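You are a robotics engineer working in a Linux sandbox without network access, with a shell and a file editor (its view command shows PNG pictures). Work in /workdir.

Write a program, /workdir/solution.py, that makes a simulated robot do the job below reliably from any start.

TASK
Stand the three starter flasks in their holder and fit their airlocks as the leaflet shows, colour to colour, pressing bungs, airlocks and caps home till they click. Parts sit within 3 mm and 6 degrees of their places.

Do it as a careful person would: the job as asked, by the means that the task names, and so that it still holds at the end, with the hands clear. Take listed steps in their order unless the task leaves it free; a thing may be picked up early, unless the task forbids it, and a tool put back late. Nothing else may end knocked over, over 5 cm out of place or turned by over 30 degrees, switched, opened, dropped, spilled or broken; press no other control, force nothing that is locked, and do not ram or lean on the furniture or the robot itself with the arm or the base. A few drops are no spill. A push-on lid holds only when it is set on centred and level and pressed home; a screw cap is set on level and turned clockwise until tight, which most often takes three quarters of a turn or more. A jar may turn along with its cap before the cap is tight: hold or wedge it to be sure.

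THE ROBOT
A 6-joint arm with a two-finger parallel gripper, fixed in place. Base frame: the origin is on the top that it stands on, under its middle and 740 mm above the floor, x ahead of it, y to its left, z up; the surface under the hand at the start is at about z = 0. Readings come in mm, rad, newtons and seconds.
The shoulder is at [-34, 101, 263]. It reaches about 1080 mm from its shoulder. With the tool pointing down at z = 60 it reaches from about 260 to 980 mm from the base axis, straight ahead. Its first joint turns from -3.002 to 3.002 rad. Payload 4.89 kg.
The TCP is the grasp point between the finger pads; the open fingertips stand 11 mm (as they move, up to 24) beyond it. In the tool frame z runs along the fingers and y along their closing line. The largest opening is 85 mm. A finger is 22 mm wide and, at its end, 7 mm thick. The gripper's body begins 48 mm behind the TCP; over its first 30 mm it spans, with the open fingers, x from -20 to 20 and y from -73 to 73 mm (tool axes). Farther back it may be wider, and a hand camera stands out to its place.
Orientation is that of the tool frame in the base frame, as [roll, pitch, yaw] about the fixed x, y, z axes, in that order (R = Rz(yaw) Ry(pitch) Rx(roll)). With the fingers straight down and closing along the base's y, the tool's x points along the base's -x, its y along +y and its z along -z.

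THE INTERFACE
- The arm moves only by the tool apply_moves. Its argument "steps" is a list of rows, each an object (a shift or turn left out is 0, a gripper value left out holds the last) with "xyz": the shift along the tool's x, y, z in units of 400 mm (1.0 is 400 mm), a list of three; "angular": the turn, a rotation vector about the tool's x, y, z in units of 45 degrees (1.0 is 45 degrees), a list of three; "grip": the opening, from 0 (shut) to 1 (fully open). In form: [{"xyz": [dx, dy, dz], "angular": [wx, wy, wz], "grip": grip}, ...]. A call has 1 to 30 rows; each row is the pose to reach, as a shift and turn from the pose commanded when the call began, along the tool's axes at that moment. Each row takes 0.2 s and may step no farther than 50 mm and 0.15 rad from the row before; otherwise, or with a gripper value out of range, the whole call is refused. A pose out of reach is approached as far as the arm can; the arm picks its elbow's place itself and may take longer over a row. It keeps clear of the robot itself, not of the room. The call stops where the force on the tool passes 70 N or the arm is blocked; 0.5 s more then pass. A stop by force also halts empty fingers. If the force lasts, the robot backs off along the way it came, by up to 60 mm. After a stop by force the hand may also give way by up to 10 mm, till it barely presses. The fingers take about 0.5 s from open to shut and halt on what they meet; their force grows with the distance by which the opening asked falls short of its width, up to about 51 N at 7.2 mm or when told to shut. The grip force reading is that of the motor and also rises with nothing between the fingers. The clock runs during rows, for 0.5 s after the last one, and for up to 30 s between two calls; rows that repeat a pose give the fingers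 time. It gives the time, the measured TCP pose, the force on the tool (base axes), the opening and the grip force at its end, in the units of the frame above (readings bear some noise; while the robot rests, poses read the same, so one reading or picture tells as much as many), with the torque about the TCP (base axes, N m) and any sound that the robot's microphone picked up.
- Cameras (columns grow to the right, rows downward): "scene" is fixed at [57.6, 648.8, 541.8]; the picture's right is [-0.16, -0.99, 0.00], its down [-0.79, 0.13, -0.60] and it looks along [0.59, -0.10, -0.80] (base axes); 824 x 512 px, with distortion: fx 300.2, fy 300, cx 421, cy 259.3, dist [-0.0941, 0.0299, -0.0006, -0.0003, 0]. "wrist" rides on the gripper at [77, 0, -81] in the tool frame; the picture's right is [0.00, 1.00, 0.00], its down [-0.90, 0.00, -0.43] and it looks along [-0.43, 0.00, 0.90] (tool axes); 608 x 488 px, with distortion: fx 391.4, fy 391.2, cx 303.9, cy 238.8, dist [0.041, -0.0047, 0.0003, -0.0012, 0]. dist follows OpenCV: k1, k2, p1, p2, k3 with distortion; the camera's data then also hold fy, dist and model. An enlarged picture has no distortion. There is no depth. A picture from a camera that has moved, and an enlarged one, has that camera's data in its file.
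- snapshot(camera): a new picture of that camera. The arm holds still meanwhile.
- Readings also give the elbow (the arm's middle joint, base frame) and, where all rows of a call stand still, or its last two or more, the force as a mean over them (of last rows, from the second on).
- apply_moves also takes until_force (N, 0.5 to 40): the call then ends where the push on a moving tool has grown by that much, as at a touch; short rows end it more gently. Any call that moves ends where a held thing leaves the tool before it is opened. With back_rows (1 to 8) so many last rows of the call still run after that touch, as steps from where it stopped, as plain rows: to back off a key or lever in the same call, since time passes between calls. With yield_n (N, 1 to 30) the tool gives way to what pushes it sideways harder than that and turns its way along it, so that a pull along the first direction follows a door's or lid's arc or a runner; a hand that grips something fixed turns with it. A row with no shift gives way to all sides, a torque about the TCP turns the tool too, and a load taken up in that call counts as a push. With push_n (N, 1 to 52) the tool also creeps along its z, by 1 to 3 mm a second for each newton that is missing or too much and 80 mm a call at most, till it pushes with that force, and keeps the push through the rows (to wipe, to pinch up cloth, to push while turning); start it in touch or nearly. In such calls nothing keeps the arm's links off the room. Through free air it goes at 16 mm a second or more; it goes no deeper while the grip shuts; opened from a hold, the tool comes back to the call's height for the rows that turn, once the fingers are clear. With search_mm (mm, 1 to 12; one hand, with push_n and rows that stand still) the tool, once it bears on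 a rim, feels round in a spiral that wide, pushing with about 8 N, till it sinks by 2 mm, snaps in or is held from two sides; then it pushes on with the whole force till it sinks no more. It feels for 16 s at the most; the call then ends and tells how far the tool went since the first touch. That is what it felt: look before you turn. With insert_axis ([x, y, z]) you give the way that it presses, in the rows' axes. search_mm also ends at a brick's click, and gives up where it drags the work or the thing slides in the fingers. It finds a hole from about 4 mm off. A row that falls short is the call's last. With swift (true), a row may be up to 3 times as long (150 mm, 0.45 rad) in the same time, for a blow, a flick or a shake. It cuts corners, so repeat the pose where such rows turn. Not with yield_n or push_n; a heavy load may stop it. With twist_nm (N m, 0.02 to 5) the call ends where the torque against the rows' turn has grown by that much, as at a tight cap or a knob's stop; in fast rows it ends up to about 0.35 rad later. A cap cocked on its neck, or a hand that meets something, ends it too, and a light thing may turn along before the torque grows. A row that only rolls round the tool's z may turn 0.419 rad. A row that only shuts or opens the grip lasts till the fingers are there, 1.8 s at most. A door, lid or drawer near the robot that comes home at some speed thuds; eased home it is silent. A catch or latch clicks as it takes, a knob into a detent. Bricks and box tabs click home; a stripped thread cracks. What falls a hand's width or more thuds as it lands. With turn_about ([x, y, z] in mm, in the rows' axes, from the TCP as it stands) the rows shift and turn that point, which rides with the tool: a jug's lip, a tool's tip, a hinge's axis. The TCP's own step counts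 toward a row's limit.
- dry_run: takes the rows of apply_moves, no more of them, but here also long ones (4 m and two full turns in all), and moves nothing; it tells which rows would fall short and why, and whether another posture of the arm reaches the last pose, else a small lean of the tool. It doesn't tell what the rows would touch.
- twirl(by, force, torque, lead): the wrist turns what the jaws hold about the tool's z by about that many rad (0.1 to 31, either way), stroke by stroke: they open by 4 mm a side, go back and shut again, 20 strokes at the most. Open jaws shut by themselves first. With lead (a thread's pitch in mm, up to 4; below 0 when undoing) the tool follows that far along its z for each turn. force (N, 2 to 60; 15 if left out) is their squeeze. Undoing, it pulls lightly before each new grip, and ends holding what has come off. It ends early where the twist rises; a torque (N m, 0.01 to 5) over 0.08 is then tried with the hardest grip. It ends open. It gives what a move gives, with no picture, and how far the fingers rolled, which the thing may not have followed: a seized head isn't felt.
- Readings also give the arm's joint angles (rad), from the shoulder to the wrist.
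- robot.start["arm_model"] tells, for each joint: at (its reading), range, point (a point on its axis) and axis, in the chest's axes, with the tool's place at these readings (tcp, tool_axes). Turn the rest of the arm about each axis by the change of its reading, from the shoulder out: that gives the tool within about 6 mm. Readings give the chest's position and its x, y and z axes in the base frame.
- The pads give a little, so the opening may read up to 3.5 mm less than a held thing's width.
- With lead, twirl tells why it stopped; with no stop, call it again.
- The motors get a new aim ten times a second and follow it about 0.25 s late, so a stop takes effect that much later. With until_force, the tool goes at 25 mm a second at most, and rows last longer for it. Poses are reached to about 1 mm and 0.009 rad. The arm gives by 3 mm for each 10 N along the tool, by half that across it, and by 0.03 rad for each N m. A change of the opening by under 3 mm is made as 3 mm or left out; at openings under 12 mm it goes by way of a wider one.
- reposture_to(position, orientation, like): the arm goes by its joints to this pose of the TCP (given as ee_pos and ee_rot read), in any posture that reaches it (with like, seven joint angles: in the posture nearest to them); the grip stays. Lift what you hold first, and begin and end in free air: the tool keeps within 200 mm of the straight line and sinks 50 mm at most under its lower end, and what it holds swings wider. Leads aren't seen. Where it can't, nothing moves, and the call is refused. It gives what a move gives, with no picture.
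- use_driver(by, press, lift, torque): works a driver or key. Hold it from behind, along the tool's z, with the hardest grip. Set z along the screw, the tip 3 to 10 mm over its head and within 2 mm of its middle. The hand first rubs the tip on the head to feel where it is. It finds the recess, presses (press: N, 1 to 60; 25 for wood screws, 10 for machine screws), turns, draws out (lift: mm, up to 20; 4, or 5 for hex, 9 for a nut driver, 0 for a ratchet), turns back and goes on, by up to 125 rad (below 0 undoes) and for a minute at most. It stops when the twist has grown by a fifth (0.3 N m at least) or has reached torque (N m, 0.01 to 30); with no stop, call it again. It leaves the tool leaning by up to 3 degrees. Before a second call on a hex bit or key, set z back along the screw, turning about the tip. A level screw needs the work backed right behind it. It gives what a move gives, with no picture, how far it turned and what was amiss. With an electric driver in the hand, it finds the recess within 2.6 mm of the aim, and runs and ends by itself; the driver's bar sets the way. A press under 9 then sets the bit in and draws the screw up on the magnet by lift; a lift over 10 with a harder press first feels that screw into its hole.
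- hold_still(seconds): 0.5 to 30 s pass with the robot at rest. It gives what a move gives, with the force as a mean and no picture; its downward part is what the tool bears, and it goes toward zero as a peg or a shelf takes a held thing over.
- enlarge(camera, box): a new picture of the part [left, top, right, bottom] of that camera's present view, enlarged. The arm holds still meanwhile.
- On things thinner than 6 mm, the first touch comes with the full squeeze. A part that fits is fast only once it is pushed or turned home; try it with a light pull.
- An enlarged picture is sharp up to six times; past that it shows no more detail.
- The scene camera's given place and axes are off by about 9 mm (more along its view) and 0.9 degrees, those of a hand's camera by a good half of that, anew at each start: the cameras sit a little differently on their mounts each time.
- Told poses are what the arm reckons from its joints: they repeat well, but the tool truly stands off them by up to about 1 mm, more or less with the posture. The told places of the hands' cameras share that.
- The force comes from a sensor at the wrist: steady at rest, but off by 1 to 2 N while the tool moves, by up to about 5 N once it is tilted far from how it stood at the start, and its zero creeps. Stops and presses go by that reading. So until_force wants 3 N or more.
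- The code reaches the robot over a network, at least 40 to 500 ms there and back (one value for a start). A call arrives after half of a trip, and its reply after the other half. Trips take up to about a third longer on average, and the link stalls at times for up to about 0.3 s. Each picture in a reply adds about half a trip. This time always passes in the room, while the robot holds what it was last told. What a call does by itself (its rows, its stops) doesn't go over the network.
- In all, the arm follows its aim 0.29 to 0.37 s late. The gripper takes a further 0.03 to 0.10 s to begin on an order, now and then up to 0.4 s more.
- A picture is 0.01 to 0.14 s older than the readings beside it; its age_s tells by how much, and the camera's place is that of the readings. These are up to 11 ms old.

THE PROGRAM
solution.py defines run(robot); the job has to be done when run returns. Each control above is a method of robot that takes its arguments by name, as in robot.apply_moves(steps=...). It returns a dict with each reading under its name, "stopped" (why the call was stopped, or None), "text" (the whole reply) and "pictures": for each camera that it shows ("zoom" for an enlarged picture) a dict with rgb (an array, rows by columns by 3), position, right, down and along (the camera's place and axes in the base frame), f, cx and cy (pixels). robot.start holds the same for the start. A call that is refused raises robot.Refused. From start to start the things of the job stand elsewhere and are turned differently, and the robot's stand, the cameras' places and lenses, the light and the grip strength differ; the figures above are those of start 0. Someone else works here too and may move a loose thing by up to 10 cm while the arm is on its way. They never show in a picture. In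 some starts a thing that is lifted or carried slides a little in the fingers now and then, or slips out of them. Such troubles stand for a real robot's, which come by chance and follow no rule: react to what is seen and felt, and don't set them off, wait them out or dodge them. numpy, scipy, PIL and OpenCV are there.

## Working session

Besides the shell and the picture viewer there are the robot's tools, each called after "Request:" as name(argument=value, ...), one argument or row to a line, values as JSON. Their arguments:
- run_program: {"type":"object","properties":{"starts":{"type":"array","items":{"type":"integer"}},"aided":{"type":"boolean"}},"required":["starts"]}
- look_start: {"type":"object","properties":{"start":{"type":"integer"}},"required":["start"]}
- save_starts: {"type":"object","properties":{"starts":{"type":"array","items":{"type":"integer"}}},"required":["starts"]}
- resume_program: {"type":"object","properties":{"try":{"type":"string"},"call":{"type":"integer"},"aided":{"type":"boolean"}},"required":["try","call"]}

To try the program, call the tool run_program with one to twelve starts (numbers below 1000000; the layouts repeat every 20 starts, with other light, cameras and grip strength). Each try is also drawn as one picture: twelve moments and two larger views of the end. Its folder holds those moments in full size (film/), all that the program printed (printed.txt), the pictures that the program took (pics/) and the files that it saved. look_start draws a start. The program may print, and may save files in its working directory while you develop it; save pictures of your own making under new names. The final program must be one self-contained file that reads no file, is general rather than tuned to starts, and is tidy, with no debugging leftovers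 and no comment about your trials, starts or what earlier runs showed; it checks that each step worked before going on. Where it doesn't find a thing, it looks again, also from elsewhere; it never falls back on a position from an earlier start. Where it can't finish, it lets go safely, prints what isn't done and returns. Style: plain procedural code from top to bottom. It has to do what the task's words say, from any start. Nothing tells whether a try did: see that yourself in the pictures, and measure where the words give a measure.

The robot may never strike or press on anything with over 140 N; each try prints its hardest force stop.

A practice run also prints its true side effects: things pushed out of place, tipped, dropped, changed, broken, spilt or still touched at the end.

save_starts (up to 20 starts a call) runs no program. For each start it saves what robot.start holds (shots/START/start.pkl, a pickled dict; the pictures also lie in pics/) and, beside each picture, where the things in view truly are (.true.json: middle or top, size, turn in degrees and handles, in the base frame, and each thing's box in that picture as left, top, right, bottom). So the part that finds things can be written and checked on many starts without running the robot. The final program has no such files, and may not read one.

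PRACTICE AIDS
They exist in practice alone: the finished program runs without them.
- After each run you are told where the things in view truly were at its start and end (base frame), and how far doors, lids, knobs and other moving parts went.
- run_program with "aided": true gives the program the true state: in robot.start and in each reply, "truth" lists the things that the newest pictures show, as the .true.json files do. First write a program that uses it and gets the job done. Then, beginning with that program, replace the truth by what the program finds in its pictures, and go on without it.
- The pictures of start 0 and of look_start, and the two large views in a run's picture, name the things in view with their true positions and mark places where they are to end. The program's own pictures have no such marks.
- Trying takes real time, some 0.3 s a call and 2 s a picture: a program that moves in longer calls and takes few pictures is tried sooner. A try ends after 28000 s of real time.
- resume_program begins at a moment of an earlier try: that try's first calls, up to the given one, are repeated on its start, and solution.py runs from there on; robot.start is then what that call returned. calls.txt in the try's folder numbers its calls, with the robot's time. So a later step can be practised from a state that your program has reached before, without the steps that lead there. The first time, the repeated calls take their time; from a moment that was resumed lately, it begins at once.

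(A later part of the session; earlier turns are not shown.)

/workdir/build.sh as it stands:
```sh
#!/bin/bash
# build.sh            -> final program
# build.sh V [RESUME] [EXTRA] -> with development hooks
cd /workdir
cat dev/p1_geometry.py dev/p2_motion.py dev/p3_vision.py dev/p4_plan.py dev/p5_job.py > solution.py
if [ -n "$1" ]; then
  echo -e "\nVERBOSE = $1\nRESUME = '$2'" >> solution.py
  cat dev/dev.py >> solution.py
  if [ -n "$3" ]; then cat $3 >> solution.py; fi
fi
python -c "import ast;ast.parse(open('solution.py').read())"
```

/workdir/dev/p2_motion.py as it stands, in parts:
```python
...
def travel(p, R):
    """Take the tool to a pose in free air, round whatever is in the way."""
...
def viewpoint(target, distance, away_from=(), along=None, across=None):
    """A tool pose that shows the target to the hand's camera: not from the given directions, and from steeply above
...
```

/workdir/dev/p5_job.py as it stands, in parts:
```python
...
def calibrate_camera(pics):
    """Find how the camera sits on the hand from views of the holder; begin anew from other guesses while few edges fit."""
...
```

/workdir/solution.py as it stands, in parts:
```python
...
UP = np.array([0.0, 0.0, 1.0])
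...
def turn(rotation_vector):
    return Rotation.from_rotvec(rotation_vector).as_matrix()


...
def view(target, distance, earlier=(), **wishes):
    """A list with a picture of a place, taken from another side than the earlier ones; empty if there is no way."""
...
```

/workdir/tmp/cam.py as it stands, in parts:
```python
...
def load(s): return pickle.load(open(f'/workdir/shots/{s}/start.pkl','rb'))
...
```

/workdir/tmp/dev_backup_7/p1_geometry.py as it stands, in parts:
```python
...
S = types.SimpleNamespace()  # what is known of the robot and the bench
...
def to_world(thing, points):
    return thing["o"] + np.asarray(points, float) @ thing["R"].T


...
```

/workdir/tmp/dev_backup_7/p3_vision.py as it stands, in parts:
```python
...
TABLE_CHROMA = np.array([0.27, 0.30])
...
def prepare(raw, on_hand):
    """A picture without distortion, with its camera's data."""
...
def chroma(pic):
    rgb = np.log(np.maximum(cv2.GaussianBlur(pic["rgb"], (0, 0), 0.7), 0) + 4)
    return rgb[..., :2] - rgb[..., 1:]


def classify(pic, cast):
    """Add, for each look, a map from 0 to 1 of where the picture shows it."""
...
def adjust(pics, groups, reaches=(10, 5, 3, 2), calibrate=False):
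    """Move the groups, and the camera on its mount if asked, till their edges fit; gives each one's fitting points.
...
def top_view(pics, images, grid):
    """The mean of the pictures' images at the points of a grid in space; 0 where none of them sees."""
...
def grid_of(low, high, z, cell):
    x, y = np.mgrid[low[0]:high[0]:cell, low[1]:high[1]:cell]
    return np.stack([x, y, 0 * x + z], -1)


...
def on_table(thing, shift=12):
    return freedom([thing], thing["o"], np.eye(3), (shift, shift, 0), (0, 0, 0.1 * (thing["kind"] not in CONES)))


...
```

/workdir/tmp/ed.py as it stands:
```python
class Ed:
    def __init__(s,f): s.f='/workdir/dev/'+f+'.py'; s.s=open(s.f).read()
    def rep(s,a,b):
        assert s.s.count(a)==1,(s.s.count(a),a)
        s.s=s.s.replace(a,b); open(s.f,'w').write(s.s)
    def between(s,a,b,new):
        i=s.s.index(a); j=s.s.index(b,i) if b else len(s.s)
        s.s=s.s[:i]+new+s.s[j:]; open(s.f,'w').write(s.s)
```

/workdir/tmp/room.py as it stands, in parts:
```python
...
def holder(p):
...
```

```bash
cd /workdir; cat > tmp/t103.py <<'E'
exec(open('/workdir/tmp/t90.py').read().split("if __name__")[0])
np.set_printoptions(precision=1)
for run in sys.argv[1:]:
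    fs=sorted(glob.glob(f'runs/{run}/log/p*.pkl'))
    L=[pickle.load(open(f,'rb')) for f in fs[:10]]
    S.faces={}; vars(S).update(copy.deepcopy(L[-1][1]))
    pics=[prepare(l[0],True) for l in L]
    table = top_view(pics, [chroma(pic) for pic in pics], to_world(S.holder, grid_of((-380, -300), (400, 180), 0, 10.0)))
    S.cast = np.median(table.reshape(-1, 2), 0) - TABLE_CHROMA
    for p in pics: classify(p,S.cast)
    calibrate_camera(pics)
    print(run,S.holder['o'],S.mount[:3],np.degrees(S.mount[3:]))
    h=dict(S.holder)
    for p in pics:
        S.holder.update(h)
        n=adjust([p],[on_table(S.holder)],(4,3,2))
        print('  yaw',round(np.degrees(np.arctan2(*p['axes'][0][[1,0]]))),'tilt',round(np.degrees(np.arccos(-p['axes'][2][2]))),'cam',p['place'],'holder shift',S.holder['o']-h['o'],n)
    S.holder.update(h)
E
python tmp/t103.py 087_start1043 087_start1044
```

```text
087_start1043 [190.5 489.5   0. ] [-6.7 -3.   3.4] [ 0.1 -0.2  0. ]
  yaw 60 tilt 5 cam [182.3 447.  478.6] holder shift [0.1 0.5 0. ] [308]
  yaw 30 tilt 7 cam [310.3 507.9 478.2] holder shift [ 0.4 -0.2  0. ] [317]
  yaw 30 tilt 19 cam [328.1 370.4 466.5] holder shift [-0.3  0.2  0. ] [145]
  yaw 60 tilt 2 cam [ 97.2 508.3 479. ] holder shift [-0.1 -0.3 -0. ] [302]
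  yaw 90 tilt 15 cam [-11.5 372.  465.8] holder shift [-0.   0.2  0. ] [124]
  yaw 60 tilt 5 cam [-11.4 762.6 478.5] holder shift [ 0.7  0.4 -0. ] [54]
  yaw 0 tilt 7 cam [296.4 794.  479.1] holder shift [ 0.9 -1.6  0. ] [158]
  yaw 0 tilt 40 cam [197.7 685.4 282.7] holder shift [-0.3 -0.4  0. ] [415]
  yaw 120 tilt 40 cam [ 33.2 401.1 282.4] holder shift [ 0.  -0.3 -0. ] [389]
  yaw -120 tilt 40 cam [362.4 400.3 281.2] holder shift [0.1 1.3 0. ] [460]
087_start1044 [ 759.4 -258.4    0. ] [-4.6  3.5 -0. ] [-0.6  0.2  0.2]
  yaw 120 tilt 29 cam [ 580.6 -265.9  439.1] holder shift [-0.1  0.4  0. ] [294]
  yaw -180 tilt 8 cam [ 691.6 -136.8  478. ] holder shift [ 0.3 -0.3  0. ] [328]
  yaw 150 tilt 5 cam [ 484.4 -129.4  478.3] holder shift [-0. -0.  0.] [161]
  yaw -180 tilt 5 cam [ 690.8 -372.8  478.2] holder shift [ 0.4 -0.1  0. ] [225]
  yaw 150 tilt 5 cam [ 483.4 -467.5  479.4] holder shift [-0.2 -0.5 -0. ] [84]
  yaw -150 tilt 9 cam [ 887.5 -413.2  465.3] holder shift [ 0.3 -0.2  0. ] [180]
  yaw -120 tilt 5 cam [ 960.2 -147.7  478.4] holder shift [-0.1 -0.8  0. ] [149]
  yaw -120 tilt 27 cam [ 868.5 -191.1  311.2] holder shift [0.1 0.8 0. ] [443]
  yaw 0 tilt 8 cam [ 749.7 -344.8  329.7] holder shift [ 0.1 -0.4  0. ] [442]
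  yaw 120 tilt 50 cam [ 544.5 -380.3  245.1] holder shift [-0.3  0.2  0. ] [327]
```

```bash
cd /workdir; cp tmp/dev_backup_7/p2_motion.py dev/p2_motion.py; cat > tmp/e104.py <<'E'
import sys; sys.path.insert(0,'/workdir/tmp')
from ed import Ed
e=Ed('p5_job')
e.rep('def view(target, distance, earlier=(), **wishes):','def view(target, distance, earlier=(), along=None):')
e.rep('travel(*viewpoint(target, nearness * distance, sides, **wishes))','travel(*viewpoint(target, nearness * distance, sides, along))')
e.rep('''    across = S.R[:, 1]
    for angle in (0, 2.1, 4.2):  # only views with the hand turned round tell where the camera sits on it
        close += view(S.holder["o"], 340, close, across=turn(angle * UP) @ across)
''','''    for _ in range(2):
        close += view(S.holder["o"], 340, close)
''')
E
python tmp/e104.py; diff -r dev tmp/dev_backup_7 | grep -v Only; ./build.sh 0; python -c "import ast;ast.parse(open('solution.py').read())"
```

```text
diff -r dev/p5_job.py tmp/dev_backup_7/p5_job.py
312,320c312,318
<     for sweep in range(3):
<         spins, heights = (np.array([-3, -1, 1, 3]) + sweep % 2) * np.pi / 64, []
<         for spin in spins:
<             heights.append(height_at(spin, 19))
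<             if axis[2] > 0.999 and len(heights) > 1 and max(heights[-2:]) < min(heights[-2:] + [1]) + 0.4:
<                 return  # twice it came down equally far: it stands on the pocket's floor
<         for spin in (np.angle(-np.array(heights) @ np.exp(16j * spins)) / 16, spins[np.argmin(heights)]):
<             if height_at(spin, 21) < min(heights) + 0.5:
<                 return
---
>     spins, heights = np.array([-3, -1, 1, 3]) * np.pi / 64, []
>     for spin in spins:
>         heights.append(height_at(spin, 19))
>         if axis[2] > 0.999 and len(heights) > 1 and max(heights[-2:]) < min(heights[-2:] + [1]) + 0.4:
>             return  # twice it came down equally far: it stands on the pocket's floor
>     if height_at(np.angle(-np.array(heights) @ np.exp(16j * spins)) / 16, 21) > min(heights) + 0.5:
>         height_at(spins[np.argmin(heights)], 21)
```

Request:
run_program(
  starts=[1041,1049,1050,1051,1052,1053,1054,1055,1056,1057,1058,1059],
  aided=true,
)

```text
start 1041: the program ran to its end; ended at 534 s after 311 calls; force stops 0; side effects: none; picture: runs/088_start1041/film.png
truly, at the start (base frame, mm): red taped flask middle [1093.0, -148.0, 70.0], turned -129.0 degrees; white airlock bell middle [798.0, -151.0, 21.0], turned -102.0 degrees; yellow taped flask middle [945.0, -374.0, 70.0], turned -95.0 degrees; white airlock bell middle [573.0, -144.0, 21.0], turned -166.0 degrees; blue taped flask middle [771.0, -21.0, 70.0], turned 78.0 degrees; white airlock bell middle [709.0, -391.0, 21.0], turned 94.0 degrees; red bung middle [398.0, -164.0, 16.0], turned -30.0 degrees; red banded airlock middle [497.0, -213.0, 17.0], turned 162.0 degrees; red dust cap middle [397.0, -265.0, 6.0], turned 17.0 degrees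; yellow bung middle [648.0, -366.0, 16.0], turned -7.0 degrees; yellow banded airlock middle [805.0, -349.0, 22.0], turned -48.0 degrees; yellow dust cap middle [654.0, -120.0, 6.0], turned 107.0 degrees; blue bung middle [547.0, -526.0, 16.0], turned -122.0 degrees; blue banded airlock middle [521.0, -318.0, 17.0], turned 95.0 degrees; blue dust cap middle [407.0, -347.0, 6.0], turned 23.0 degrees; grain hopper middle [215.0, -322.0, 50.0], turned -90.0 degrees
truly, at the end (base frame, mm): red taped flask middle [868.0, -257.0, 76.0], turned -80.0 degrees; white airlock bell middle [653.0, -258.0, 185.0], turned -102.0 degrees; yellow taped flask middle [757.0, -259.0, 78.0], turned 59.0 degrees; white airlock bell middle [751.0, -264.0, 187.0], turned 180.0 degrees; blue taped flask middle [652.0, -257.0, 76.0], turned 53.0 degrees; white airlock bell middle [869.0, -257.0, 185.0], turned 118.0 degrees; red bung middle [868.0, -257.0, 142.0], turned -13.0 degrees; red banded airlock middle [868.0, -257.0, 177.0], turned 105.0 degrees; red dust cap middle [868.0, -257.0, 221.0], turned 47.0 degrees; yellow bung middle [753.0, -263.0, 144.0], turned 7.0 degrees; yellow banded airlock middle [751.0, -264.0, 179.0], turned 90.0 degrees; yellow dust cap middle [749.0, -267.0, 223.0], turned 100.0 degrees; blue bung middle [652.0, -257.0, 142.0], turned -100.0 degrees; blue banded airlock middle [652.0, -257.0, 177.0], turned 136.0 degrees; blue dust cap middle [652.0, -257.0, 221.0], turned 45.0 degrees
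END red tilt 0 [6.0, 146.0] centre in holder [ 0.7  0.1 76. ] est [-0.3  0.3 75.1]
END yellow tilt 4 [5.0, 152.0] centre in holder [ 3.7  2.1 78. ] est [ 3.2  1.5 77.7]
END blue tilt 0 [6.0, 146.0] centre in holder [ 0.7  0.2 76. ] est [ 0.   0.5 75.4]
cpu 70
All three flasks stand in the holder with their airlocks fitted.

start 1049: the program ran to its end; ended at 501 s after 308 calls; force stops 0; side effects: none; picture: runs/088_start1049/film.png
truly, at the start (base frame, mm): red taped flask middle [904.0, -85.0, 70.0], turned -175.0 degrees; white airlock bell middle [525.0, -476.0, 21.0], turned -167.0 degrees; yellow taped flask middle [1037.0, -117.0, 70.0], turned 100.0 degrees; white airlock bell middle [748.0, -169.0, 21.0], turned -38.0 degrees; blue taped flask middle [1069.0, -354.0, 70.0], turned -149.0 degrees; white airlock bell middle [501.0, -253.0, 21.0], turned -67.0 degrees; red bung middle [653.0, -303.0, 16.0], turned 33.0 degrees; red banded airlock middle [484.0, -562.0, 17.0], turned -3.0 degrees; red dust cap middle [665.0, -598.0, 6.0], turned -126.0 degrees; yellow bung middle [699.0, -95.0, 16.0], turned 103.0 degrees; yellow banded airlock middle [717.0, -383.0, 17.0], turned -153.0 degrees; yellow dust cap middle [847.0, -357.0, 6.0], turned 3.0 degrees; blue bung middle [552.0, -53.0, 16.0], turned -100.0 degrees; blue banded airlock middle [924.0, -418.0, 17.0], turned 167.0 degrees; blue dust cap middle [555.0, -344.0, 6.0], turned 172.0 degrees; grain hopper middle [315.0, -322.0, 50.0], turned -90.0 degrees
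truly, at the end (base frame, mm): red taped flask middle [967.0, -255.0, 76.0], turned -73.0 degrees; white airlock bell middle [848.0, -263.0, 187.0], turned -115.0 degrees; yellow taped flask middle [856.0, -259.0, 79.0], turned 35.0 degrees; white airlock bell middle [752.0, -258.0, 185.0], turned -52.0 degrees; blue taped flask middle [751.0, -258.0, 76.0], turned -54.0 degrees; white airlock bell middle [966.0, -255.0, 185.0], turned 10.0 degrees; red bung middle [967.0, -255.0, 142.0], turned -72.0 degrees; red banded airlock middle [967.0, -255.0, 177.0], turned -112.0 degrees; red dust cap middle [967.0, -255.0, 221.0], turned -73.0 degrees; yellow bung middle [852.0, -262.0, 144.0], turned 94.0 degrees; yellow banded airlock middle [850.0, -264.0, 179.0], turned 114.0 degrees; yellow dust cap middle [847.0, -266.0, 223.0], turned 26.0 degrees; blue bung middle [751.0, -258.0, 142.0], turned -108.0 degrees; blue banded airlock middle [751.0, -258.0, 177.0], turned 130.0 degrees; blue dust cap middle [751.0, -258.0, 221.0], turned -172.0 degrees
END red tilt 0 [6.0, 146.0] centre in holder [ 0.8 -1.7 76. ] est [ 1.3 -2.  75.8]
END yellow tilt 5 [5.0, 152.0] centre in holder [ 3.8  2.3 79. ] est [ 3.7  1.3 78.2]
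END blue tilt 0 [6.0, 146.0] centre in holder [ 0.8  1.2 76. ] est [ 0.8 -0.1 75.8]
cpu 74
All three flasks stand in the holder with their airlocks fitted.

start 1050: the program ran to its end; ended at 484 s after 317 calls; force stops 0; side effects: none; picture: runs/088_start1050/film.png
truly, at the start (base frame, mm): red taped flask middle [304.0, 443.0, 70.0], turned 93.0 degrees; white airlock bell middle [-56.0, 524.0, 21.0], turned 15.0 degrees; yellow taped flask middle [12.0, 327.0, 70.0], turned -66.0 degrees; white airlock bell middle [258.0, 526.0, 21.0], turned 175.0 degrees; blue taped flask middle [134.0, 177.0, 70.0], turned -128.0 degrees; white airlock bell middle [202.0, 786.0, 21.0], turned 157.0 degrees; red bung middle [105.0, 769.0, 16.0], turned -169.0 degrees; red banded airlock middle [-27.0, 973.0, 17.0], turned 84.0 degrees; red dust cap middle [-21.0, 625.0, 6.0], turned -84.0 degrees; yellow bung middle [313.0, 661.0, 16.0], turned -79.0 degrees; yellow banded airlock middle [2.0, 537.0, 17.0], turned -3.0 degrees; yellow dust cap middle [408.0, 827.0, 6.0], turned -82.0 degrees; blue bung middle [64.0, 659.0, 16.0], turned 140.0 degrees; blue banded airlock middle [308.0, 764.0, 17.0], turned -62.0 degrees; blue dust cap middle [234.0, 907.0, 6.0], turned 92.0 degrees
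truly, at the end (base frame, mm): red taped flask middle [145.0, 432.0, 76.0], turned 106.0 degrees; yellow taped flask middle [142.0, 544.0, 79.0], turned -32.0 degrees; white airlock bell middle [143.0, 649.0, 185.0], turned -170.0 degrees; blue taped flask middle [143.0, 648.0, 76.0], turned 125.0 degrees; white airlock bell middle [138.0, 552.0, 187.0], turned 166.0 degrees; red bung middle [145.0, 432.0, 142.0], turned 179.0 degrees; red banded airlock middle [145.0, 432.0, 177.0], turned -15.0 degrees; red dust cap middle [145.0, 432.0, 221.0], turned -130.0 degrees; yellow bung middle [140.0, 549.0, 144.0], turned -63.0 degrees; yellow banded airlock middle [139.0, 551.0, 179.0], turned 8.0 degrees; yellow dust cap middle [137.0, 555.0, 223.0], turned -67.0 degrees; blue bung middle [143.0, 648.0, 142.0], turned 134.0 degrees; blue banded airlock middle [143.0, 648.0, 177.0], turned 82.0 degrees; blue dust cap middle [143.0, 648.0, 221.0], turned 144.0 degrees; airlock leaflet middle [-191.0, 473.0, 133.0], turned 88.0 degrees
blue airlock: the fingers did not take it
END red tilt 0 [6.0, 146.0] centre in holder [-0.9 -2.8 76. ] est [-0.4 -2.7 76.3]
END yellow tilt 5 [4.0, 153.0] centre in holder [ 3.1  0.4 79. ] est [ 4.2 -0.2 78.7]
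END blue tilt 0 [6.0, 146.0] centre in holder [-0.9 -0.5 76. ] est [-0.6 -0.4 75.9]
cpu 74
All three flasks stand in the holder with their airlocks fitted.

start 1051: the program ran to its end; ended at 562 s after 349 calls; force stops 0; side effects: none; picture: runs/088_start1051/film.png
truly, at the start (base frame, mm): red taped flask middle [346.0, 290.0, 70.0], turned 133.0 degrees; white airlock bell middle [424.0, 857.0, 21.0], turned -48.0 degrees; yellow taped flask middle [209.0, 281.0, 70.0], turned -107.0 degrees; white airlock bell middle [358.0, 523.0, 21.0], turned 24.0 degrees; blue taped flask middle [91.0, 414.0, 70.0], turned -64.0 degrees; white airlock bell middle [147.0, 758.0, 21.0], turned 144.0 degrees; red bung middle [275.0, 769.0, 16.0], turned 56.0 degrees; red banded airlock middle [299.0, 847.0, 17.0], turned 89.0 degrees; red dust cap middle [491.0, 767.0, 6.0], turned -154.0 degrees; yellow bung middle [128.0, 697.0, 16.0], turned -120.0 degrees; yellow banded airlock middle [242.0, 538.0, 26.0], turned -23.0 degrees; yellow dust cap middle [194.0, 846.0, 6.0], turned -81.0 degrees; blue bung middle [263.0, 942.0, 16.0], turned 147.0 degrees; blue banded airlock middle [167.0, 626.0, 24.0], turned 104.0 degrees; blue dust cap middle [407.0, 655.0, 6.0], turned -141.0 degrees; long dip tube middle [306.0, -108.0, 128.0], turned 90.0 degrees
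truly, at the end (base frame, mm): red taped flask middle [243.0, 432.0, 76.0], turned 152.0 degrees; white airlock bell middle [237.0, 549.0, 187.0], turned 13.0 degrees; yellow taped flask middle [241.0, 544.0, 78.0], turned -166.0 degrees; white airlock bell middle [243.0, 649.0, 185.0], turned 46.0 degrees; blue taped flask middle [243.0, 648.0, 76.0], turned -100.0 degrees; white airlock bell middle [243.0, 433.0, 185.0], turned 148.0 degrees; red bung middle [243.0, 432.0, 142.0], turned 40.0 degrees; red banded airlock middle [243.0, 432.0, 177.0], turned 30.0 degrees; red dust cap middle [243.0, 432.0, 221.0], turned -153.0 degrees; yellow bung middle [238.0, 547.0, 144.0], turned -136.0 degrees; yellow banded airlock middle [236.0, 549.0, 179.0], turned -146.0 degrees; yellow dust cap middle [234.0, 552.0, 223.0], turned -57.0 degrees; blue bung middle [243.0, 648.0, 142.0], turned 62.0 degrees; blue banded airlock middle [243.0, 648.0, 177.0], turned -4.0 degrees; blue dust cap middle [243.0, 648.0, 221.0], turned -134.0 degrees
END red tilt 0 [6.0, 146.0] centre in holder [-0.5  0.2 76. ] est [-0.9 -0.3 76. ]
END yellow tilt 4 [4.0, 153.0] centre in holder [ 3.5  2.3 78. ] est [ 3.2  1.1 78.9]
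END blue tilt 0 [6.0, 146.0] centre in holder [-0.5  0.3 76. ] est [-0.2  0.4 75.8]
cpu 75
All three flasks stand in the holder with their airlocks fitted.

start 1052: the program ran to its end; ended at 510 s after 308 calls; force stops 0; side effects: none; picture: runs/088_start1052/film.png
truly, at the start (base frame, mm): red taped flask middle [379.0, -129.0, 70.0], turned -18.0 degrees; white airlock bell middle [247.0, -755.0, 21.0], turned 67.0 degrees; yellow taped flask middle [390.0, -364.0, 70.0], turned -9.0 degrees; white airlock bell middle [556.0, -692.0, 21.0], turned 112.0 degrees; blue taped flask middle [109.0, -275.0, 70.0], turned 77.0 degrees; white airlock bell middle [361.0, -470.0, 21.0], turned 0.0 degrees; red bung middle [501.0, -645.0, 16.0], turned 103.0 degrees; red banded airlock middle [215.0, -704.0, 17.0], turned -89.0 degrees; red dust cap middle [374.0, -264.0, 6.0], turned -159.0 degrees; yellow bung middle [218.0, -599.0, 16.0], turned -172.0 degrees; yellow banded airlock middle [415.0, -496.0, 17.0], turned -34.0 degrees; yellow dust cap middle [298.0, -605.0, 6.0], turned -103.0 degrees; blue bung middle [94.0, -720.0, 16.0], turned 92.0 degrees; blue banded airlock middle [328.0, -710.0, 17.0], turned -108.0 degrees; blue dust cap middle [113.0, -420.0, 6.0], turned 2.0 degrees; airlock stand middle [422.0, -645.0, 18.0], turned -90.0 degrees
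truly, at the end (base frame, mm): red taped flask middle [257.0, -232.0, 76.0], turned 58.0 degrees; white airlock bell middle [258.0, -450.0, 185.0], turned 79.0 degrees; yellow taped flask middle [259.0, -344.0, 78.0], turned -30.0 degrees; white airlock bell middle [265.0, -350.0, 187.0], turned 98.0 degrees; blue taped flask middle [258.0, -449.0, 76.0], turned 81.0 degrees; white airlock bell middle [258.0, -232.0, 185.0], turned -4.0 degrees; red bung middle [257.0, -232.0, 142.0], turned 33.0 degrees; red banded airlock middle [257.0, -232.0, 177.0], turned -15.0 degrees; red dust cap middle [257.0, -232.0, 221.0], turned -159.0 degrees; yellow bung middle [262.0, -347.0, 144.0], turned -165.0 degrees; yellow banded airlock middle [264.0, -349.0, 179.0], turned -154.0 degrees; yellow dust cap middle [267.0, -352.0, 223.0], turned -139.0 degrees; blue bung middle [258.0, -449.0, 142.0], turned 106.0 degrees; blue banded airlock middle [258.0, -449.0, 177.0], turned -112.0 degrees; blue dust cap middle [258.0, -449.0, 221.0], turned 24.0 degrees; airlock leaflet middle [592.0, -291.0, 133.0], turned -88.0 degrees
red bung: the fingers did not take it
END red tilt 0 [6.0, 146.0] centre in holder [-1.4 -1.  76. ] est [-1.1 -0.1 76.3]
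END yellow tilt 5 [4.0, 152.0] centre in holder [ 2.6  1.1 78. ] est [ 2.7  1.5 78.2]
END blue tilt 0 [6.0, 146.0] centre in holder [-0.4  0.1 76. ] est [ 0.2  0.6 75.9]
cpu 71
All three flasks stand in the holder with their airlocks fitted.

start 1053: the program ran to its end; ended at 651 s after 314 calls; force stops 0; side effects: none; picture: runs/088_start1053/film.png
truly, at the start (base frame, mm): red taped flask middle [454.0, -373.0, 70.0], turned 126.0 degrees; white airlock bell middle [853.0, -164.0, 21.0], turned 16.0 degrees; yellow taped flask middle [347.0, -58.0, 70.0], turned 53.0 degrees; white airlock bell middle [583.0, -59.0, 21.0], turned -167.0 degrees; blue taped flask middle [249.0, -245.0, 70.0], turned -23.0 degrees; white airlock bell middle [861.0, -274.0, 21.0], turned 100.0 degrees; red bung middle [680.0, -389.0, 16.0], turned 139.0 degrees; red banded airlock middle [658.0, -45.0, 17.0], turned -41.0 degrees; red dust cap middle [663.0, -299.0, 6.0], turned -72.0 degrees; yellow bung middle [824.0, -409.0, 16.0], turned 103.0 degrees; yellow banded airlock middle [691.0, -133.0, 17.0], turned 74.0 degrees; yellow dust cap middle [779.0, -340.0, 6.0], turned 35.0 degrees; blue bung middle [728.0, -211.0, 16.0], turned -170.0 degrees; blue banded airlock middle [806.0, -90.0, 17.0], turned 172.0 degrees; blue dust cap middle [841.0, 59.0, 6.0], turned -59.0 degrees; airlock leaflet middle [487.0, 129.0, 133.0], turned -4.0 degrees
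truly, at the end (base frame, mm): red taped flask middle [382.0, -193.0, 76.0], turned 130.0 degrees; white airlock bell middle [500.0, -185.0, 187.0], turned -3.0 degrees; yellow taped flask middle [493.0, -191.0, 78.0], turned -31.0 degrees; white airlock bell middle [383.0, -192.0, 185.0], turned 39.0 degrees; blue taped flask middle [598.0, -192.0, 76.0], turned 55.0 degrees; white airlock bell middle [598.0, -192.0, 185.0], turned 87.0 degrees; red bung middle [382.0, -193.0, 142.0], turned -158.0 degrees; red banded airlock middle [382.0, -193.0, 177.0], turned -141.0 degrees; red dust cap middle [382.0, -193.0, 221.0], turned -43.0 degrees; yellow bung middle [497.0, -187.0, 144.0], turned 100.0 degrees; yellow banded airlock middle [499.0, -185.0, 179.0], turned -102.0 degrees; yellow dust cap middle [501.0, -183.0, 223.0], turned 35.0 degrees; blue bung middle [598.0, -192.0, 142.0], turned -176.0 degrees; blue banded airlock middle [598.0, -192.0, 177.0], turned -134.0 degrees; blue dust cap middle [598.0, -192.0, 221.0], turned -44.0 degrees
END red tilt 0 [6.0, 146.0] centre in holder [-0.4 -0.4 76. ] est [-0.7 -0.1 75.6]
END yellow tilt 4 [5.0, 152.0] centre in holder [ 2.6  1.5 78. ] est [ 2.9  1.6 78.3]
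END blue tilt 0 [6.0, 146.0] centre in holder [-0.4  0.5 76. ] est [-0.   0.3 75.5]
cpu 72
All three flasks stand in the holder with their airlocks fitted.

start 1054: the program ran to its end; ended at 606 s after 355 calls; force stops 0; side effects: none; picture: runs/088_start1054/film.png
truly, at the start (base frame, mm): red taped flask middle [280.0, 293.0, 70.0], turned -144.0 degrees; white airlock bell middle [39.0, 632.0, 21.0], turned -114.0 degrees; yellow taped flask middle [10.0, 472.0, 70.0], turned 58.0 degrees; white airlock bell middle [17.0, 562.0, 21.0], turned -154.0 degrees; blue taped flask middle [126.0, 236.0, 70.0], turned 70.0 degrees; white airlock bell middle [279.0, 775.0, 21.0], turned -34.0 degrees; red bung middle [75.0, 934.0, 16.0], turned -167.0 degrees; red banded airlock middle [164.0, 646.0, 25.0], turned -125.0 degrees; red dust cap middle [111.0, 787.0, 6.0], turned 4.0 degrees; yellow bung middle [191.0, 808.0, 16.0], turned -64.0 degrees; yellow banded airlock middle [324.0, 659.0, 17.0], turned 38.0 degrees; yellow dust cap middle [-148.0, 853.0, 6.0], turned 8.0 degrees; blue bung middle [163.0, 914.0, 16.0], turned -62.0 degrees; blue banded airlock middle [32.0, 766.0, 17.0], turned -172.0 degrees; blue dust cap middle [375.0, 812.0, 6.0], turned -44.0 degrees; airlock leaflet middle [-179.0, 493.0, 133.0], turned 95.0 degrees
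truly, at the end (base frame, mm): red taped flask middle [143.0, 432.0, 76.0], turned -121.0 degrees; white airlock bell middle [134.0, 549.0, 187.0], turned -117.0 degrees; yellow taped flask middle [142.0, 544.0, 78.0], turned 59.0 degrees; white airlock bell middle [142.0, 431.0, 185.0], turned -179.0 degrees; blue taped flask middle [142.0, 649.0, 76.0], turned -9.0 degrees; white airlock bell middle [143.0, 649.0, 185.0], turned -28.0 degrees; red bung middle [143.0, 432.0, 142.0], turned 96.0 degrees; red banded airlock middle [143.0, 432.0, 177.0], turned -105.0 degrees; red dust cap middle [143.0, 432.0, 221.0], turned -16.0 degrees; yellow bung middle [139.0, 548.0, 144.0], turned -64.0 degrees; yellow banded airlock middle [137.0, 550.0, 179.0], turned -27.0 degrees; yellow dust cap middle [136.0, 553.0, 223.0], turned -15.0 degrees; blue bung middle [142.0, 649.0, 142.0], turned -1.0 degrees; blue banded airlock middle [142.0, 649.0, 177.0], turned -33.0 degrees; blue dust cap middle [142.0, 649.0, 221.0], turned -33.0 degrees
red airlock: the arm was stopped on its way (stopped in row 5: the held thing left the tool; the commanded pose is now the measured one)
END red tilt 0 [6.0, 146.0] centre in holder [-0.3  1.  76. ] est [ 0.5 -0.9 76.2]
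END yellow tilt 4 [4.0, 153.0] centre in holder [ 3.7  2.2 78. ] est [ 4.5  0.4 78.2]
END blue tilt 0 [6.0, 146.0] centre in holder [ 0.7  2.4 76. ] est [ 1.  -0.2 76.1]
cpu 91
All three flasks stand in the holder with their airlocks fitted.

start 1055: the program ran to its end; ended at 500 s after 319 calls; force stops 0; side effects: none; picture: runs/088_start1055/film.png
truly, at the start (base frame, mm): red taped flask middle [447.0, 385.0, 70.0], turned -64.0 degrees; white airlock bell middle [138.0, 962.0, 21.0], turned 99.0 degrees; yellow taped flask middle [118.0, 437.0, 70.0], turned 105.0 degrees; white airlock bell middle [333.0, 545.0, 21.0], turned -144.0 degrees; blue taped flask middle [267.0, 169.0, 70.0], turned 116.0 degrees; white airlock bell middle [105.0, 707.0, 21.0], turned -54.0 degrees; red bung middle [185.0, 845.0, 16.0], turned -90.0 degrees; red banded airlock middle [-33.0, 869.0, 17.0], turned -174.0 degrees; red dust cap middle [109.0, 623.0, 6.0], turned -146.0 degrees; yellow bung middle [318.0, 917.0, 16.0], turned 63.0 degrees; yellow banded airlock middle [231.0, 630.0, 25.0], turned 110.0 degrees; yellow dust cap middle [164.0, 778.0, 6.0], turned -161.0 degrees; blue bung middle [124.0, 539.0, 16.0], turned 143.0 degrees; blue banded airlock middle [352.0, 779.0, 17.0], turned 113.0 degrees; blue dust cap middle [446.0, 836.0, 6.0], turned -22.0 degrees
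truly, at the end (base frame, mm): red taped flask middle [244.0, 433.0, 76.0], turned -44.0 degrees; white airlock bell middle [236.0, 550.0, 187.0], turned 23.0 degrees; yellow taped flask middle [241.0, 544.0, 78.0], turned 104.0 degrees; white airlock bell middle [245.0, 649.0, 185.0], turned -116.0 degrees; blue taped flask middle [243.0, 648.0, 76.0], turned -144.0 degrees; white airlock bell middle [245.0, 434.0, 185.0], turned -89.0 degrees; red bung middle [244.0, 433.0, 142.0], turned -105.0 degrees; red banded airlock middle [244.0, 433.0, 177.0], turned 34.0 degrees; red dust cap middle [244.0, 433.0, 221.0], turned 177.0 degrees; yellow bung middle [238.0, 548.0, 144.0], turned 124.0 degrees; yellow banded airlock middle [237.0, 550.0, 179.0], turned -1.0 degrees; yellow dust cap middle [235.0, 552.0, 223.0], turned -169.0 degrees; blue bung middle [243.0, 648.0, 142.0], turned 133.0 degrees; blue banded airlock middle [243.0, 648.0, 177.0], turned -12.0 degrees; blue dust cap middle [243.0, 648.0, 221.0], turned 36.0 degrees
yellow bung: the fingers did not take it
END red tilt 0 [6.0, 146.0] centre in holder [ 1. -2. 76.] est [ 1.3 -1.7 75.8]
END yellow tilt 4 [4.0, 152.0] centre in holder [ 4.   1.1 78. ] est [ 3.6  0.5 78.5]
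END blue tilt 0 [6.0, 146.0] centre in holder [ 0.  -0.8 76. ] est [-0.4 -0.6 75.9]
cpu 74
All three flasks stand in the holder with their airlocks fitted.

start 1056: the program ran to its end; ended at 595 s after 327 calls; force stops 0; side effects: none; picture: runs/088_start1056/film.png
truly, at the start (base frame, mm): red taped flask middle [373.0, 252.0, 70.0], turned -106.0 degrees; white airlock bell middle [109.0, 917.0, 21.0], turned 95.0 degrees; yellow taped flask middle [49.0, 553.0, 70.0], turned 83.0 degrees; white airlock bell middle [16.0, 692.0, 21.0], turned -10.0 degrees; blue taped flask middle [52.0, 396.0, 70.0], turned -71.0 degrees; white airlock bell middle [262.0, 860.0, 21.0], turned -73.0 degrees; red bung middle [71.0, 651.0, 16.0], turned 25.0 degrees; red banded airlock middle [114.0, 837.0, 17.0], turned -87.0 degrees; red dust cap middle [310.0, 620.0, 6.0], turned 147.0 degrees; yellow bung middle [132.0, 778.0, 16.0], turned -10.0 degrees; yellow banded airlock middle [70.0, 718.0, 17.0], turned 92.0 degrees; yellow dust cap middle [297.0, 743.0, 6.0], turned -147.0 degrees; blue bung middle [410.0, 943.0, 16.0], turned -180.0 degrees; blue banded airlock middle [237.0, 807.0, 17.0], turned 125.0 degrees; blue dust cap middle [103.0, 874.0, 6.0], turned -86.0 degrees
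truly, at the end (base frame, mm): red taped flask middle [193.0, 432.0, 76.0], turned -71.0 degrees; white airlock bell middle [192.0, 433.0, 185.0], turned 133.0 degrees; yellow taped flask middle [191.0, 543.0, 78.0], turned 81.0 degrees; white airlock bell middle [191.0, 648.0, 185.0], turned -30.0 degrees; blue taped flask middle [193.0, 648.0, 76.0], turned -56.0 degrees; white airlock bell middle [183.0, 549.0, 187.0], turned -69.0 degrees; red bung middle [193.0, 432.0, 142.0], turned 1.0 degrees; red banded airlock middle [193.0, 432.0, 177.0], turned 55.0 degrees; red dust cap middle [193.0, 432.0, 221.0], turned -173.0 degrees; yellow bung middle [187.0, 547.0, 144.0], turned -17.0 degrees; yellow banded airlock middle [185.0, 549.0, 179.0], turned -5.0 degrees; yellow dust cap middle [182.0, 551.0, 223.0], turned -154.0 degrees; blue bung middle [193.0, 648.0, 142.0], turned 51.0 degrees; blue banded airlock middle [193.0, 648.0, 177.0], turned 166.0 degrees; blue dust cap middle [193.0, 648.0, 221.0], turned -144.0 degrees
blue bung: the arm was stopped on its way (stopped in row 7: the held thing left the tool; the commanded pose is now the measured one)
END red tilt 0 [6.0, 146.0] centre in holder [ 0.7 -0.4 76. ] est [-0.5  0.5 76.2]
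END yellow tilt 4 [4.0, 153.0] centre in holder [ 3.7  1.7 78. ] est [ 3.   2.2 78.7]
END blue tilt 0 [6.0, 146.0] centre in holder [ 0.7 -0.2 76. ] est [ 0.2 -0.2 75.8]
cpu 68
All three flasks stand in the holder with their airlocks fitted.

start 1057: the program ran to its end; ended at 495 s after 299 calls; force stops 0; side effects: none; picture: runs/088_start1057/film.png
truly, at the start (base frame, mm): red taped flask middle [-6.0, 394.0, 70.0], turned 9.0 degrees; white airlock bell middle [337.0, 773.0, 21.0], turned -2.0 degrees; yellow taped flask middle [129.0, 314.0, 70.0], turned 72.0 degrees; white airlock bell middle [174.0, 932.0, 21.0], turned -174.0 degrees; blue taped flask middle [-34.0, 225.0, 70.0], turned 94.0 degrees; white airlock bell middle [229.0, 754.0, 21.0], turned 131.0 degrees; red bung middle [169.0, 875.0, 16.0], turned 176.0 degrees; red banded airlock middle [58.0, 655.0, 17.0], turned 155.0 degrees; red dust cap middle [-22.0, 587.0, 6.0], turned -170.0 degrees; yellow bung middle [121.0, 803.0, 16.0], turned -29.0 degrees; yellow banded airlock middle [-41.0, 717.0, 17.0], turned 71.0 degrees; yellow dust cap middle [385.0, 655.0, 6.0], turned 56.0 degrees; blue bung middle [232.0, 452.0, 16.0], turned -45.0 degrees; blue banded airlock middle [-11.0, 496.0, 17.0], turned -22.0 degrees; blue dust cap middle [-200.0, 897.0, 6.0], turned 19.0 degrees; airlock leaflet middle [-191.0, 540.0, 133.0], turned 90.0 degrees
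truly, at the end (base frame, mm): red taped flask middle [142.0, 432.0, 76.0], turned -9.0 degrees; white airlock bell middle [142.0, 432.0, 185.0], turned 5.0 degrees; yellow taped flask middle [141.0, 543.0, 78.0], turned 149.0 degrees; white airlock bell middle [144.0, 648.0, 185.0], turned -96.0 degrees; blue taped flask middle [143.0, 648.0, 76.0], turned 11.0 degrees; white airlock bell middle [135.0, 550.0, 187.0], turned 122.0 degrees; red bung middle [142.0, 432.0, 142.0], turned 161.0 degrees; red banded airlock middle [142.0, 432.0, 177.0], turned 48.0 degrees; red dust cap middle [142.0, 432.0, 221.0], turned 153.0 degrees; yellow bung middle [138.0, 547.0, 144.0], turned -35.0 degrees; yellow banded airlock middle [136.0, 549.0, 179.0], turned 7.0 degrees; yellow dust cap middle [133.0, 551.0, 223.0], turned 78.0 degrees; blue bung middle [143.0, 648.0, 142.0], turned -60.0 degrees; blue banded airlock middle [143.0, 648.0, 177.0], turned -6.0 degrees; blue dust cap middle [143.0, 648.0, 221.0], turned 86.0 degrees
END red tilt 0 [6.0, 146.0] centre in holder [ 0.3  1.  76. ] est [-0.   0.8 75.9]
END yellow tilt 4 [5.0, 152.0] centre in holder [ 3.3  2.3 78. ] est [ 3.3  1.8 78.3]
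END blue tilt 0 [6.0, 146.0] centre in holder [ 0.3  0.5 76. ] est [-0.3  0.6 75.7]
cpu 72
All three flasks stand in the holder with their airlocks fitted.

start 1058: the program ran to its end; ended at 504 s after 313 calls; force stops 0; side effects: none; picture: runs/088_start1058/film.png
truly, at the start (base frame, mm): red taped flask middle [298.0, 501.0, 70.0], turned -26.0 degrees; white airlock bell middle [148.0, 751.0, 21.0], turned -94.0 degrees; yellow taped flask middle [-9.0, 361.0, 70.0], turned 6.0 degrees; white airlock bell middle [184.0, 855.0, 21.0], turned -180.0 degrees; blue taped flask middle [134.0, 172.0, 70.0], turned 64.0 degrees; white airlock bell middle [-24.0, 537.0, 21.0], turned -44.0 degrees; red bung middle [46.0, 877.0, 16.0], turned -12.0 degrees; red banded airlock middle [-164.0, 730.0, 17.0], turned 119.0 degrees; red dust cap middle [273.0, 667.0, 6.0], turned 1.0 degrees; yellow bung middle [200.0, 797.0, 16.0], turned -7.0 degrees; yellow banded airlock middle [-35.0, 832.0, 55.0], turned 95.0 degrees; yellow dust cap middle [-11.0, 606.0, 6.0], turned -39.0 degrees; blue bung middle [19.0, 474.0, 16.0], turned 95.0 degrees; blue banded airlock middle [363.0, 725.0, 17.0], turned 17.0 degrees; blue dust cap middle [276.0, 823.0, 6.0], turned -136.0 degrees; airlock leaflet middle [-186.0, 449.0, 133.0], turned 88.0 degrees
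truly, at the end (base frame, mm): red taped flask middle [143.0, 383.0, 76.0], turned -15.0 degrees; white airlock bell middle [143.0, 597.0, 185.0], turned -105.0 degrees; yellow taped flask middle [141.0, 493.0, 79.0], turned -10.0 degrees; white airlock bell middle [135.0, 500.0, 187.0], turned 173.0 degrees; blue taped flask middle [143.0, 598.0, 76.0], turned 122.0 degrees; white airlock bell middle [142.0, 383.0, 185.0], turned 21.0 degrees; red bung middle [143.0, 383.0, 142.0], turned -35.0 degrees; red banded airlock middle [143.0, 383.0, 177.0], turned 162.0 degrees; red dust cap middle [143.0, 383.0, 221.0], turned 1.0 degrees; yellow bung middle [137.0, 497.0, 144.0], turned -6.0 degrees; yellow banded airlock middle [135.0, 499.0, 179.0], turned 73.0 degrees; yellow dust cap middle [133.0, 501.0, 223.0], turned -47.0 degrees; blue bung middle [143.0, 598.0, 142.0], turned 88.0 degrees; blue banded airlock middle [143.0, 598.0, 177.0], turned 29.0 degrees; blue dust cap middle [143.0, 598.0, 221.0], turned -127.0 degrees
END red tilt 0 [6.0, 146.0] centre in holder [ 1.1 -0.6 76. ] est [-0.2 -0.4 75.7]
END yellow tilt 5 [4.0, 153.0] centre in holder [ 3.1  1.6 79. ] est [ 2.5  0.7 78.9]
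END blue tilt 0 [6.0, 146.0] centre in holder [ 0.1 -0.2 76. ] est [-0.8 -0.3 75.7]
cpu 61
All three flasks stand in the holder with their airlocks fitted.

start 1059: the program ran to its end; ended at 592 s after 344 calls; force stops 0; side effects: none; picture: runs/088_start1059/film.png
truly, at the start (base frame, mm): red taped flask middle [182.0, 307.0, 70.0], turned -8.0 degrees; white airlock bell middle [145.0, 768.0, 21.0], turned -46.0 degrees; yellow taped flask middle [360.0, 371.0, 70.0], turned -40.0 degrees; white airlock bell middle [15.0, 680.0, 21.0], turned -5.0 degrees; blue taped flask middle [54.0, 205.0, 70.0], turned 127.0 degrees; white airlock bell middle [242.0, 776.0, 21.0], turned 59.0 degrees; red bung middle [433.0, 830.0, 16.0], turned 86.0 degrees; red banded airlock middle [261.0, 933.0, 17.0], turned -27.0 degrees; red dust cap middle [379.0, 551.0, 6.0], turned 50.0 degrees; yellow bung middle [327.0, 829.0, 16.0], turned -52.0 degrees; yellow banded airlock middle [106.0, 470.0, 23.0], turned 167.0 degrees; yellow dust cap middle [410.0, 710.0, 6.0], turned 67.0 degrees; blue bung middle [120.0, 925.0, 16.0], turned 131.0 degrees; blue banded airlock middle [203.0, 668.0, 25.0], turned 5.0 degrees; blue dust cap middle [-155.0, 739.0, 6.0], turned -42.0 degrees
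truly, at the end (base frame, mm): red taped flask middle [191.0, 432.0, 76.0], turned 5.0 degrees; white airlock bell middle [191.0, 648.0, 185.0], turned -47.0 degrees; yellow taped flask middle [191.0, 544.0, 78.0], turned -9.0 degrees; blue taped flask middle [192.0, 648.0, 76.0], turned 31.0 degrees; white airlock bell middle [188.0, 553.0, 187.0], turned 64.0 degrees; red bung middle [191.0, 432.0, 142.0], turned 76.0 degrees; red banded airlock middle [191.0, 432.0, 177.0], turned -42.0 degrees; red dust cap middle [191.0, 432.0, 221.0], turned 57.0 degrees; yellow bung middle [188.0, 549.0, 144.0], turned -53.0 degrees; yellow banded airlock middle [187.0, 551.0, 179.0], turned 30.0 degrees; yellow dust cap middle [186.0, 554.0, 223.0], turned 72.0 degrees; blue bung middle [192.0, 648.0, 142.0], turned 66.0 degrees; blue banded airlock middle [192.0, 648.0, 177.0], turned -137.0 degrees; blue dust cap middle [192.0, 648.0, 221.0], turned -34.0 degrees
yellow airlock: it slipped from the fingers
END red tilt 0 [6.0, 146.0] centre in holder [ 0.1  1.1 76. ] est [ 0.2  0.5 75. ]
END yellow tilt 4 [4.0, 153.0] centre in holder [ 4.1  1.1 78. ] est [ 4.1  0.9 77.7]
END blue tilt 0 [6.0, 146.0] centre in holder [ 0.1  0.1 76. ] est [ 0.2 -0.2 75.7]
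cpu 76
All three flasks stand in the holder with their airlocks fitted.
```

```bash
cd /workdir; for r in 1050 1052 1055; do echo == $r; grep -n -B9 -A7 "RECOVER" runs/088_start$r/full.txt | cut -c1-220 | grep -v "^[0-9]*-  plan" ; done
```

```text
== 1050
158-== fit blue airlock blue call 135 t 217.1 cpu 50
160-    136 t221.9 n10  p [290.9 800.4  96.8] off [ 0.2 -0.7 -1.3] F [ 0.  -0.3  1.2] T [0.11, -0.02, -0.01] w 51.6  
161-  look 137: moved 0 [blue airlock est [307.2 764.8  17. ] tilt 90.0 err [-0.8  0.8 -0. ] true tilt 90 z [0.0, 34.0]]
162-    138 t223.1 n2  p [294.2 791.9  64.9] off [ 0.2 -0.4 -1.1] F [0.5 0.3 1.2] T [0.02, 0.07, -0.02] w 51.6  
163-    139 t225.2 n2 {'until_force': 8} p [297.  783.2  30. ] off [-0.1 -1.2 -1.6] F [0.9 0.1 1.8] T [0.06, 0.11, -0.04] w 51.6  
164-    140 t226.4 n1  p [296.9 783.3  30.2] off [-0.2 -1.1 -1.4] F [0.6 0.1 1.7] T [0.06, 0.08, -0.03] w 0.0  
165-    141 t227.7 n1  p [296.9 783.3  30.1] off [-0.2 -1.1 -1.5] F [0.8 0.  1.8] T [0.08, 0.1, -0.03] w 51.9  
166:  RECOVER blue airlock 141 [296.9 783.3  30.1] 51.9
167-    142 t229.3 n5  p [289.9 800.3  98.3] off [ 0.1 -0.8 -0.9] F [ 0.7 -0.2  1.1] T [0.09, 0.1, -0.05] w 51.9  
168-  SEARCH blue airlock 142
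169-    143 t231.2 n6  p [346.8 762.7 299.1] off [ 0.5 -0.3 -0.9] F [-0.6  0.2 -1.4] T [-0.05, 0.0, 0.0] w 51.9  
170-    145 t233.4 n7  p [456.9 723.5 186.4] off [-0.1 -0.4 -1. ] F [-3.   0.5 -1.7] T [-0.01, -0.04, -0.06] w 51.9  
172-== fit blue airlock blue call 146 t 233.4 cpu 52
== 1052
136-== fit red bung red call 115 t 211.7 cpu 46
138-    116 t215.9 n10  p [ 516.8 -644.1  115.2] off [1.  0.9 0.4] F [-0.8  1.   0.4] T [-0.14, -0.09, 0.0] w 56.4  
139-  look 117: moved 0 [red bung est [ 501.8 -645.6   16. ] tilt 0.0 err [ 0.8 -0.6  0. ] true tilt 0 z [0.0, 32.0]]
140-    118 t217.4 n3  p [ 506.6 -643.6   80.7] off [0.5 1.7 0.6] F [-0.6  0.5  0.8] T [-0.06, -0.07, 0.03] w 56.4  
141-    119 t219.5 n2 {'until_force': 8} p [ 500.7 -646.2   46.1] off [0.6 1.2 0.4] F [-0.6  0.4  0.5] T [-0.05, -0.08, 0.01] w 56.4  
142-    120 t220.8 n1  p [ 500.7 -646.2   46.2] off [0.6 1.2 0.5] F [-0.7  0.3  0.4] T [-0.04, -0.09, 0.01] w 0.0  
143-    121 t222.1 n1  p [ 500.7 -646.2   46.2] off [0.6 1.2 0.5] F [-0.8  0.3  0.2] T [-0.05, -0.1, 0.02] w 56.0  
144:  RECOVER red bung 121 [ 500.7 -646.2   46.2] 56.0
145-    122 t223.8 n5  p [ 515.4 -644.2  115.3] off [0.9 1.3 1.2] F [-0.8  0.4  0.2] T [-0.06, -0.08, -0.03] w 56.0  
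146-  SEARCH red bung 122
147-    123 t225.5 n5  p [ 475.7 -654.7  302.1] off [0.9 1.7 1.4] F [0.3 0.5 0.5] T [-0.1, 0.03, -0.05] w 56.0  
148-    125 t228.2 n9  p [ 409.3 -726.   209.6] off [1.6 1.  1. ] F [0.4 0.9 0.6] T [-0.23, 0.04, -0.05] w 56.0  
150-== fit red bung red call 126 t 228.2 cpu 48
== 1055
134-== fit yellow bung yellow call 108 t 197.8 cpu 51
136-    109 t201.5 n12  p [317.4 902.6 115.4] off [ 0.1 -0.6  0.6] F [-0.8 -0.5  0.5] T [0.03, -0.1, -0.01] w 56.4  
137-  look 110: moved 0 [yellow bung est [317.5 916.7  16. ] tilt 0.0 err [-0.5 -0.3  0. ] true tilt 0 z [0.0, 32.0]]
138-    111 t202.8 n2  p [317.5 911.6  80.5] off [0.4 0.1 0.2] F [-0.4 -0.6  0.3] T [0.07, -0.03, -0.01] w 56.4  
139-    112 t204.8 n2 {'until_force': 8} p [317.8 917.6  46.3] off [ 0.6 -0.2  0.2] F [-0.8 -0.2  0.5] T [-0.01, -0.08, -0.02] w 56.4  
140-    113 t206.1 n1  p [317.9 917.5  46.2] off [ 0.7 -0.3  0.1] F [-0.6  0.1  0.2] T [-0.05, -0.06, -0.01] w 0.0  
141-    114 t207.3 n1  p [317.8 917.5  46.1] off [ 0.6 -0.3  0. ] F [-0.7 -0.1  0.3] T [-0.01, -0.08, 0.0] w 56.4  
142:  RECOVER yellow bung 114 [317.8 917.5  46.1] 56.4
143-    115 t209.0 n5  p [317.8 903.1 114.5] off [ 0.6 -0.2 -0. ] F [-0.3 -0.3  0.2] T [0.01, -0.01, -0.01] w 56.4  
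144-  SEARCH yellow bung 115
145-    116 t210.6 n5  p [318.6 891.6 300.6] off [ 1.  -0.7 -0.1] F [-0.5 -0.1  0.2] T [-0.02, -0.03, -0.02] w 56.4  
146-    118 t213.2 n9  p [215.8 890.4 219.3] off [ 0.6 -0.6  1. ] F [-0.3 -0.1  0.4] T [-0.03, -0.01, 0.0] w 56.4  
148-== fit yellow bung yellow call 119 t 213.2 cpu 52
```

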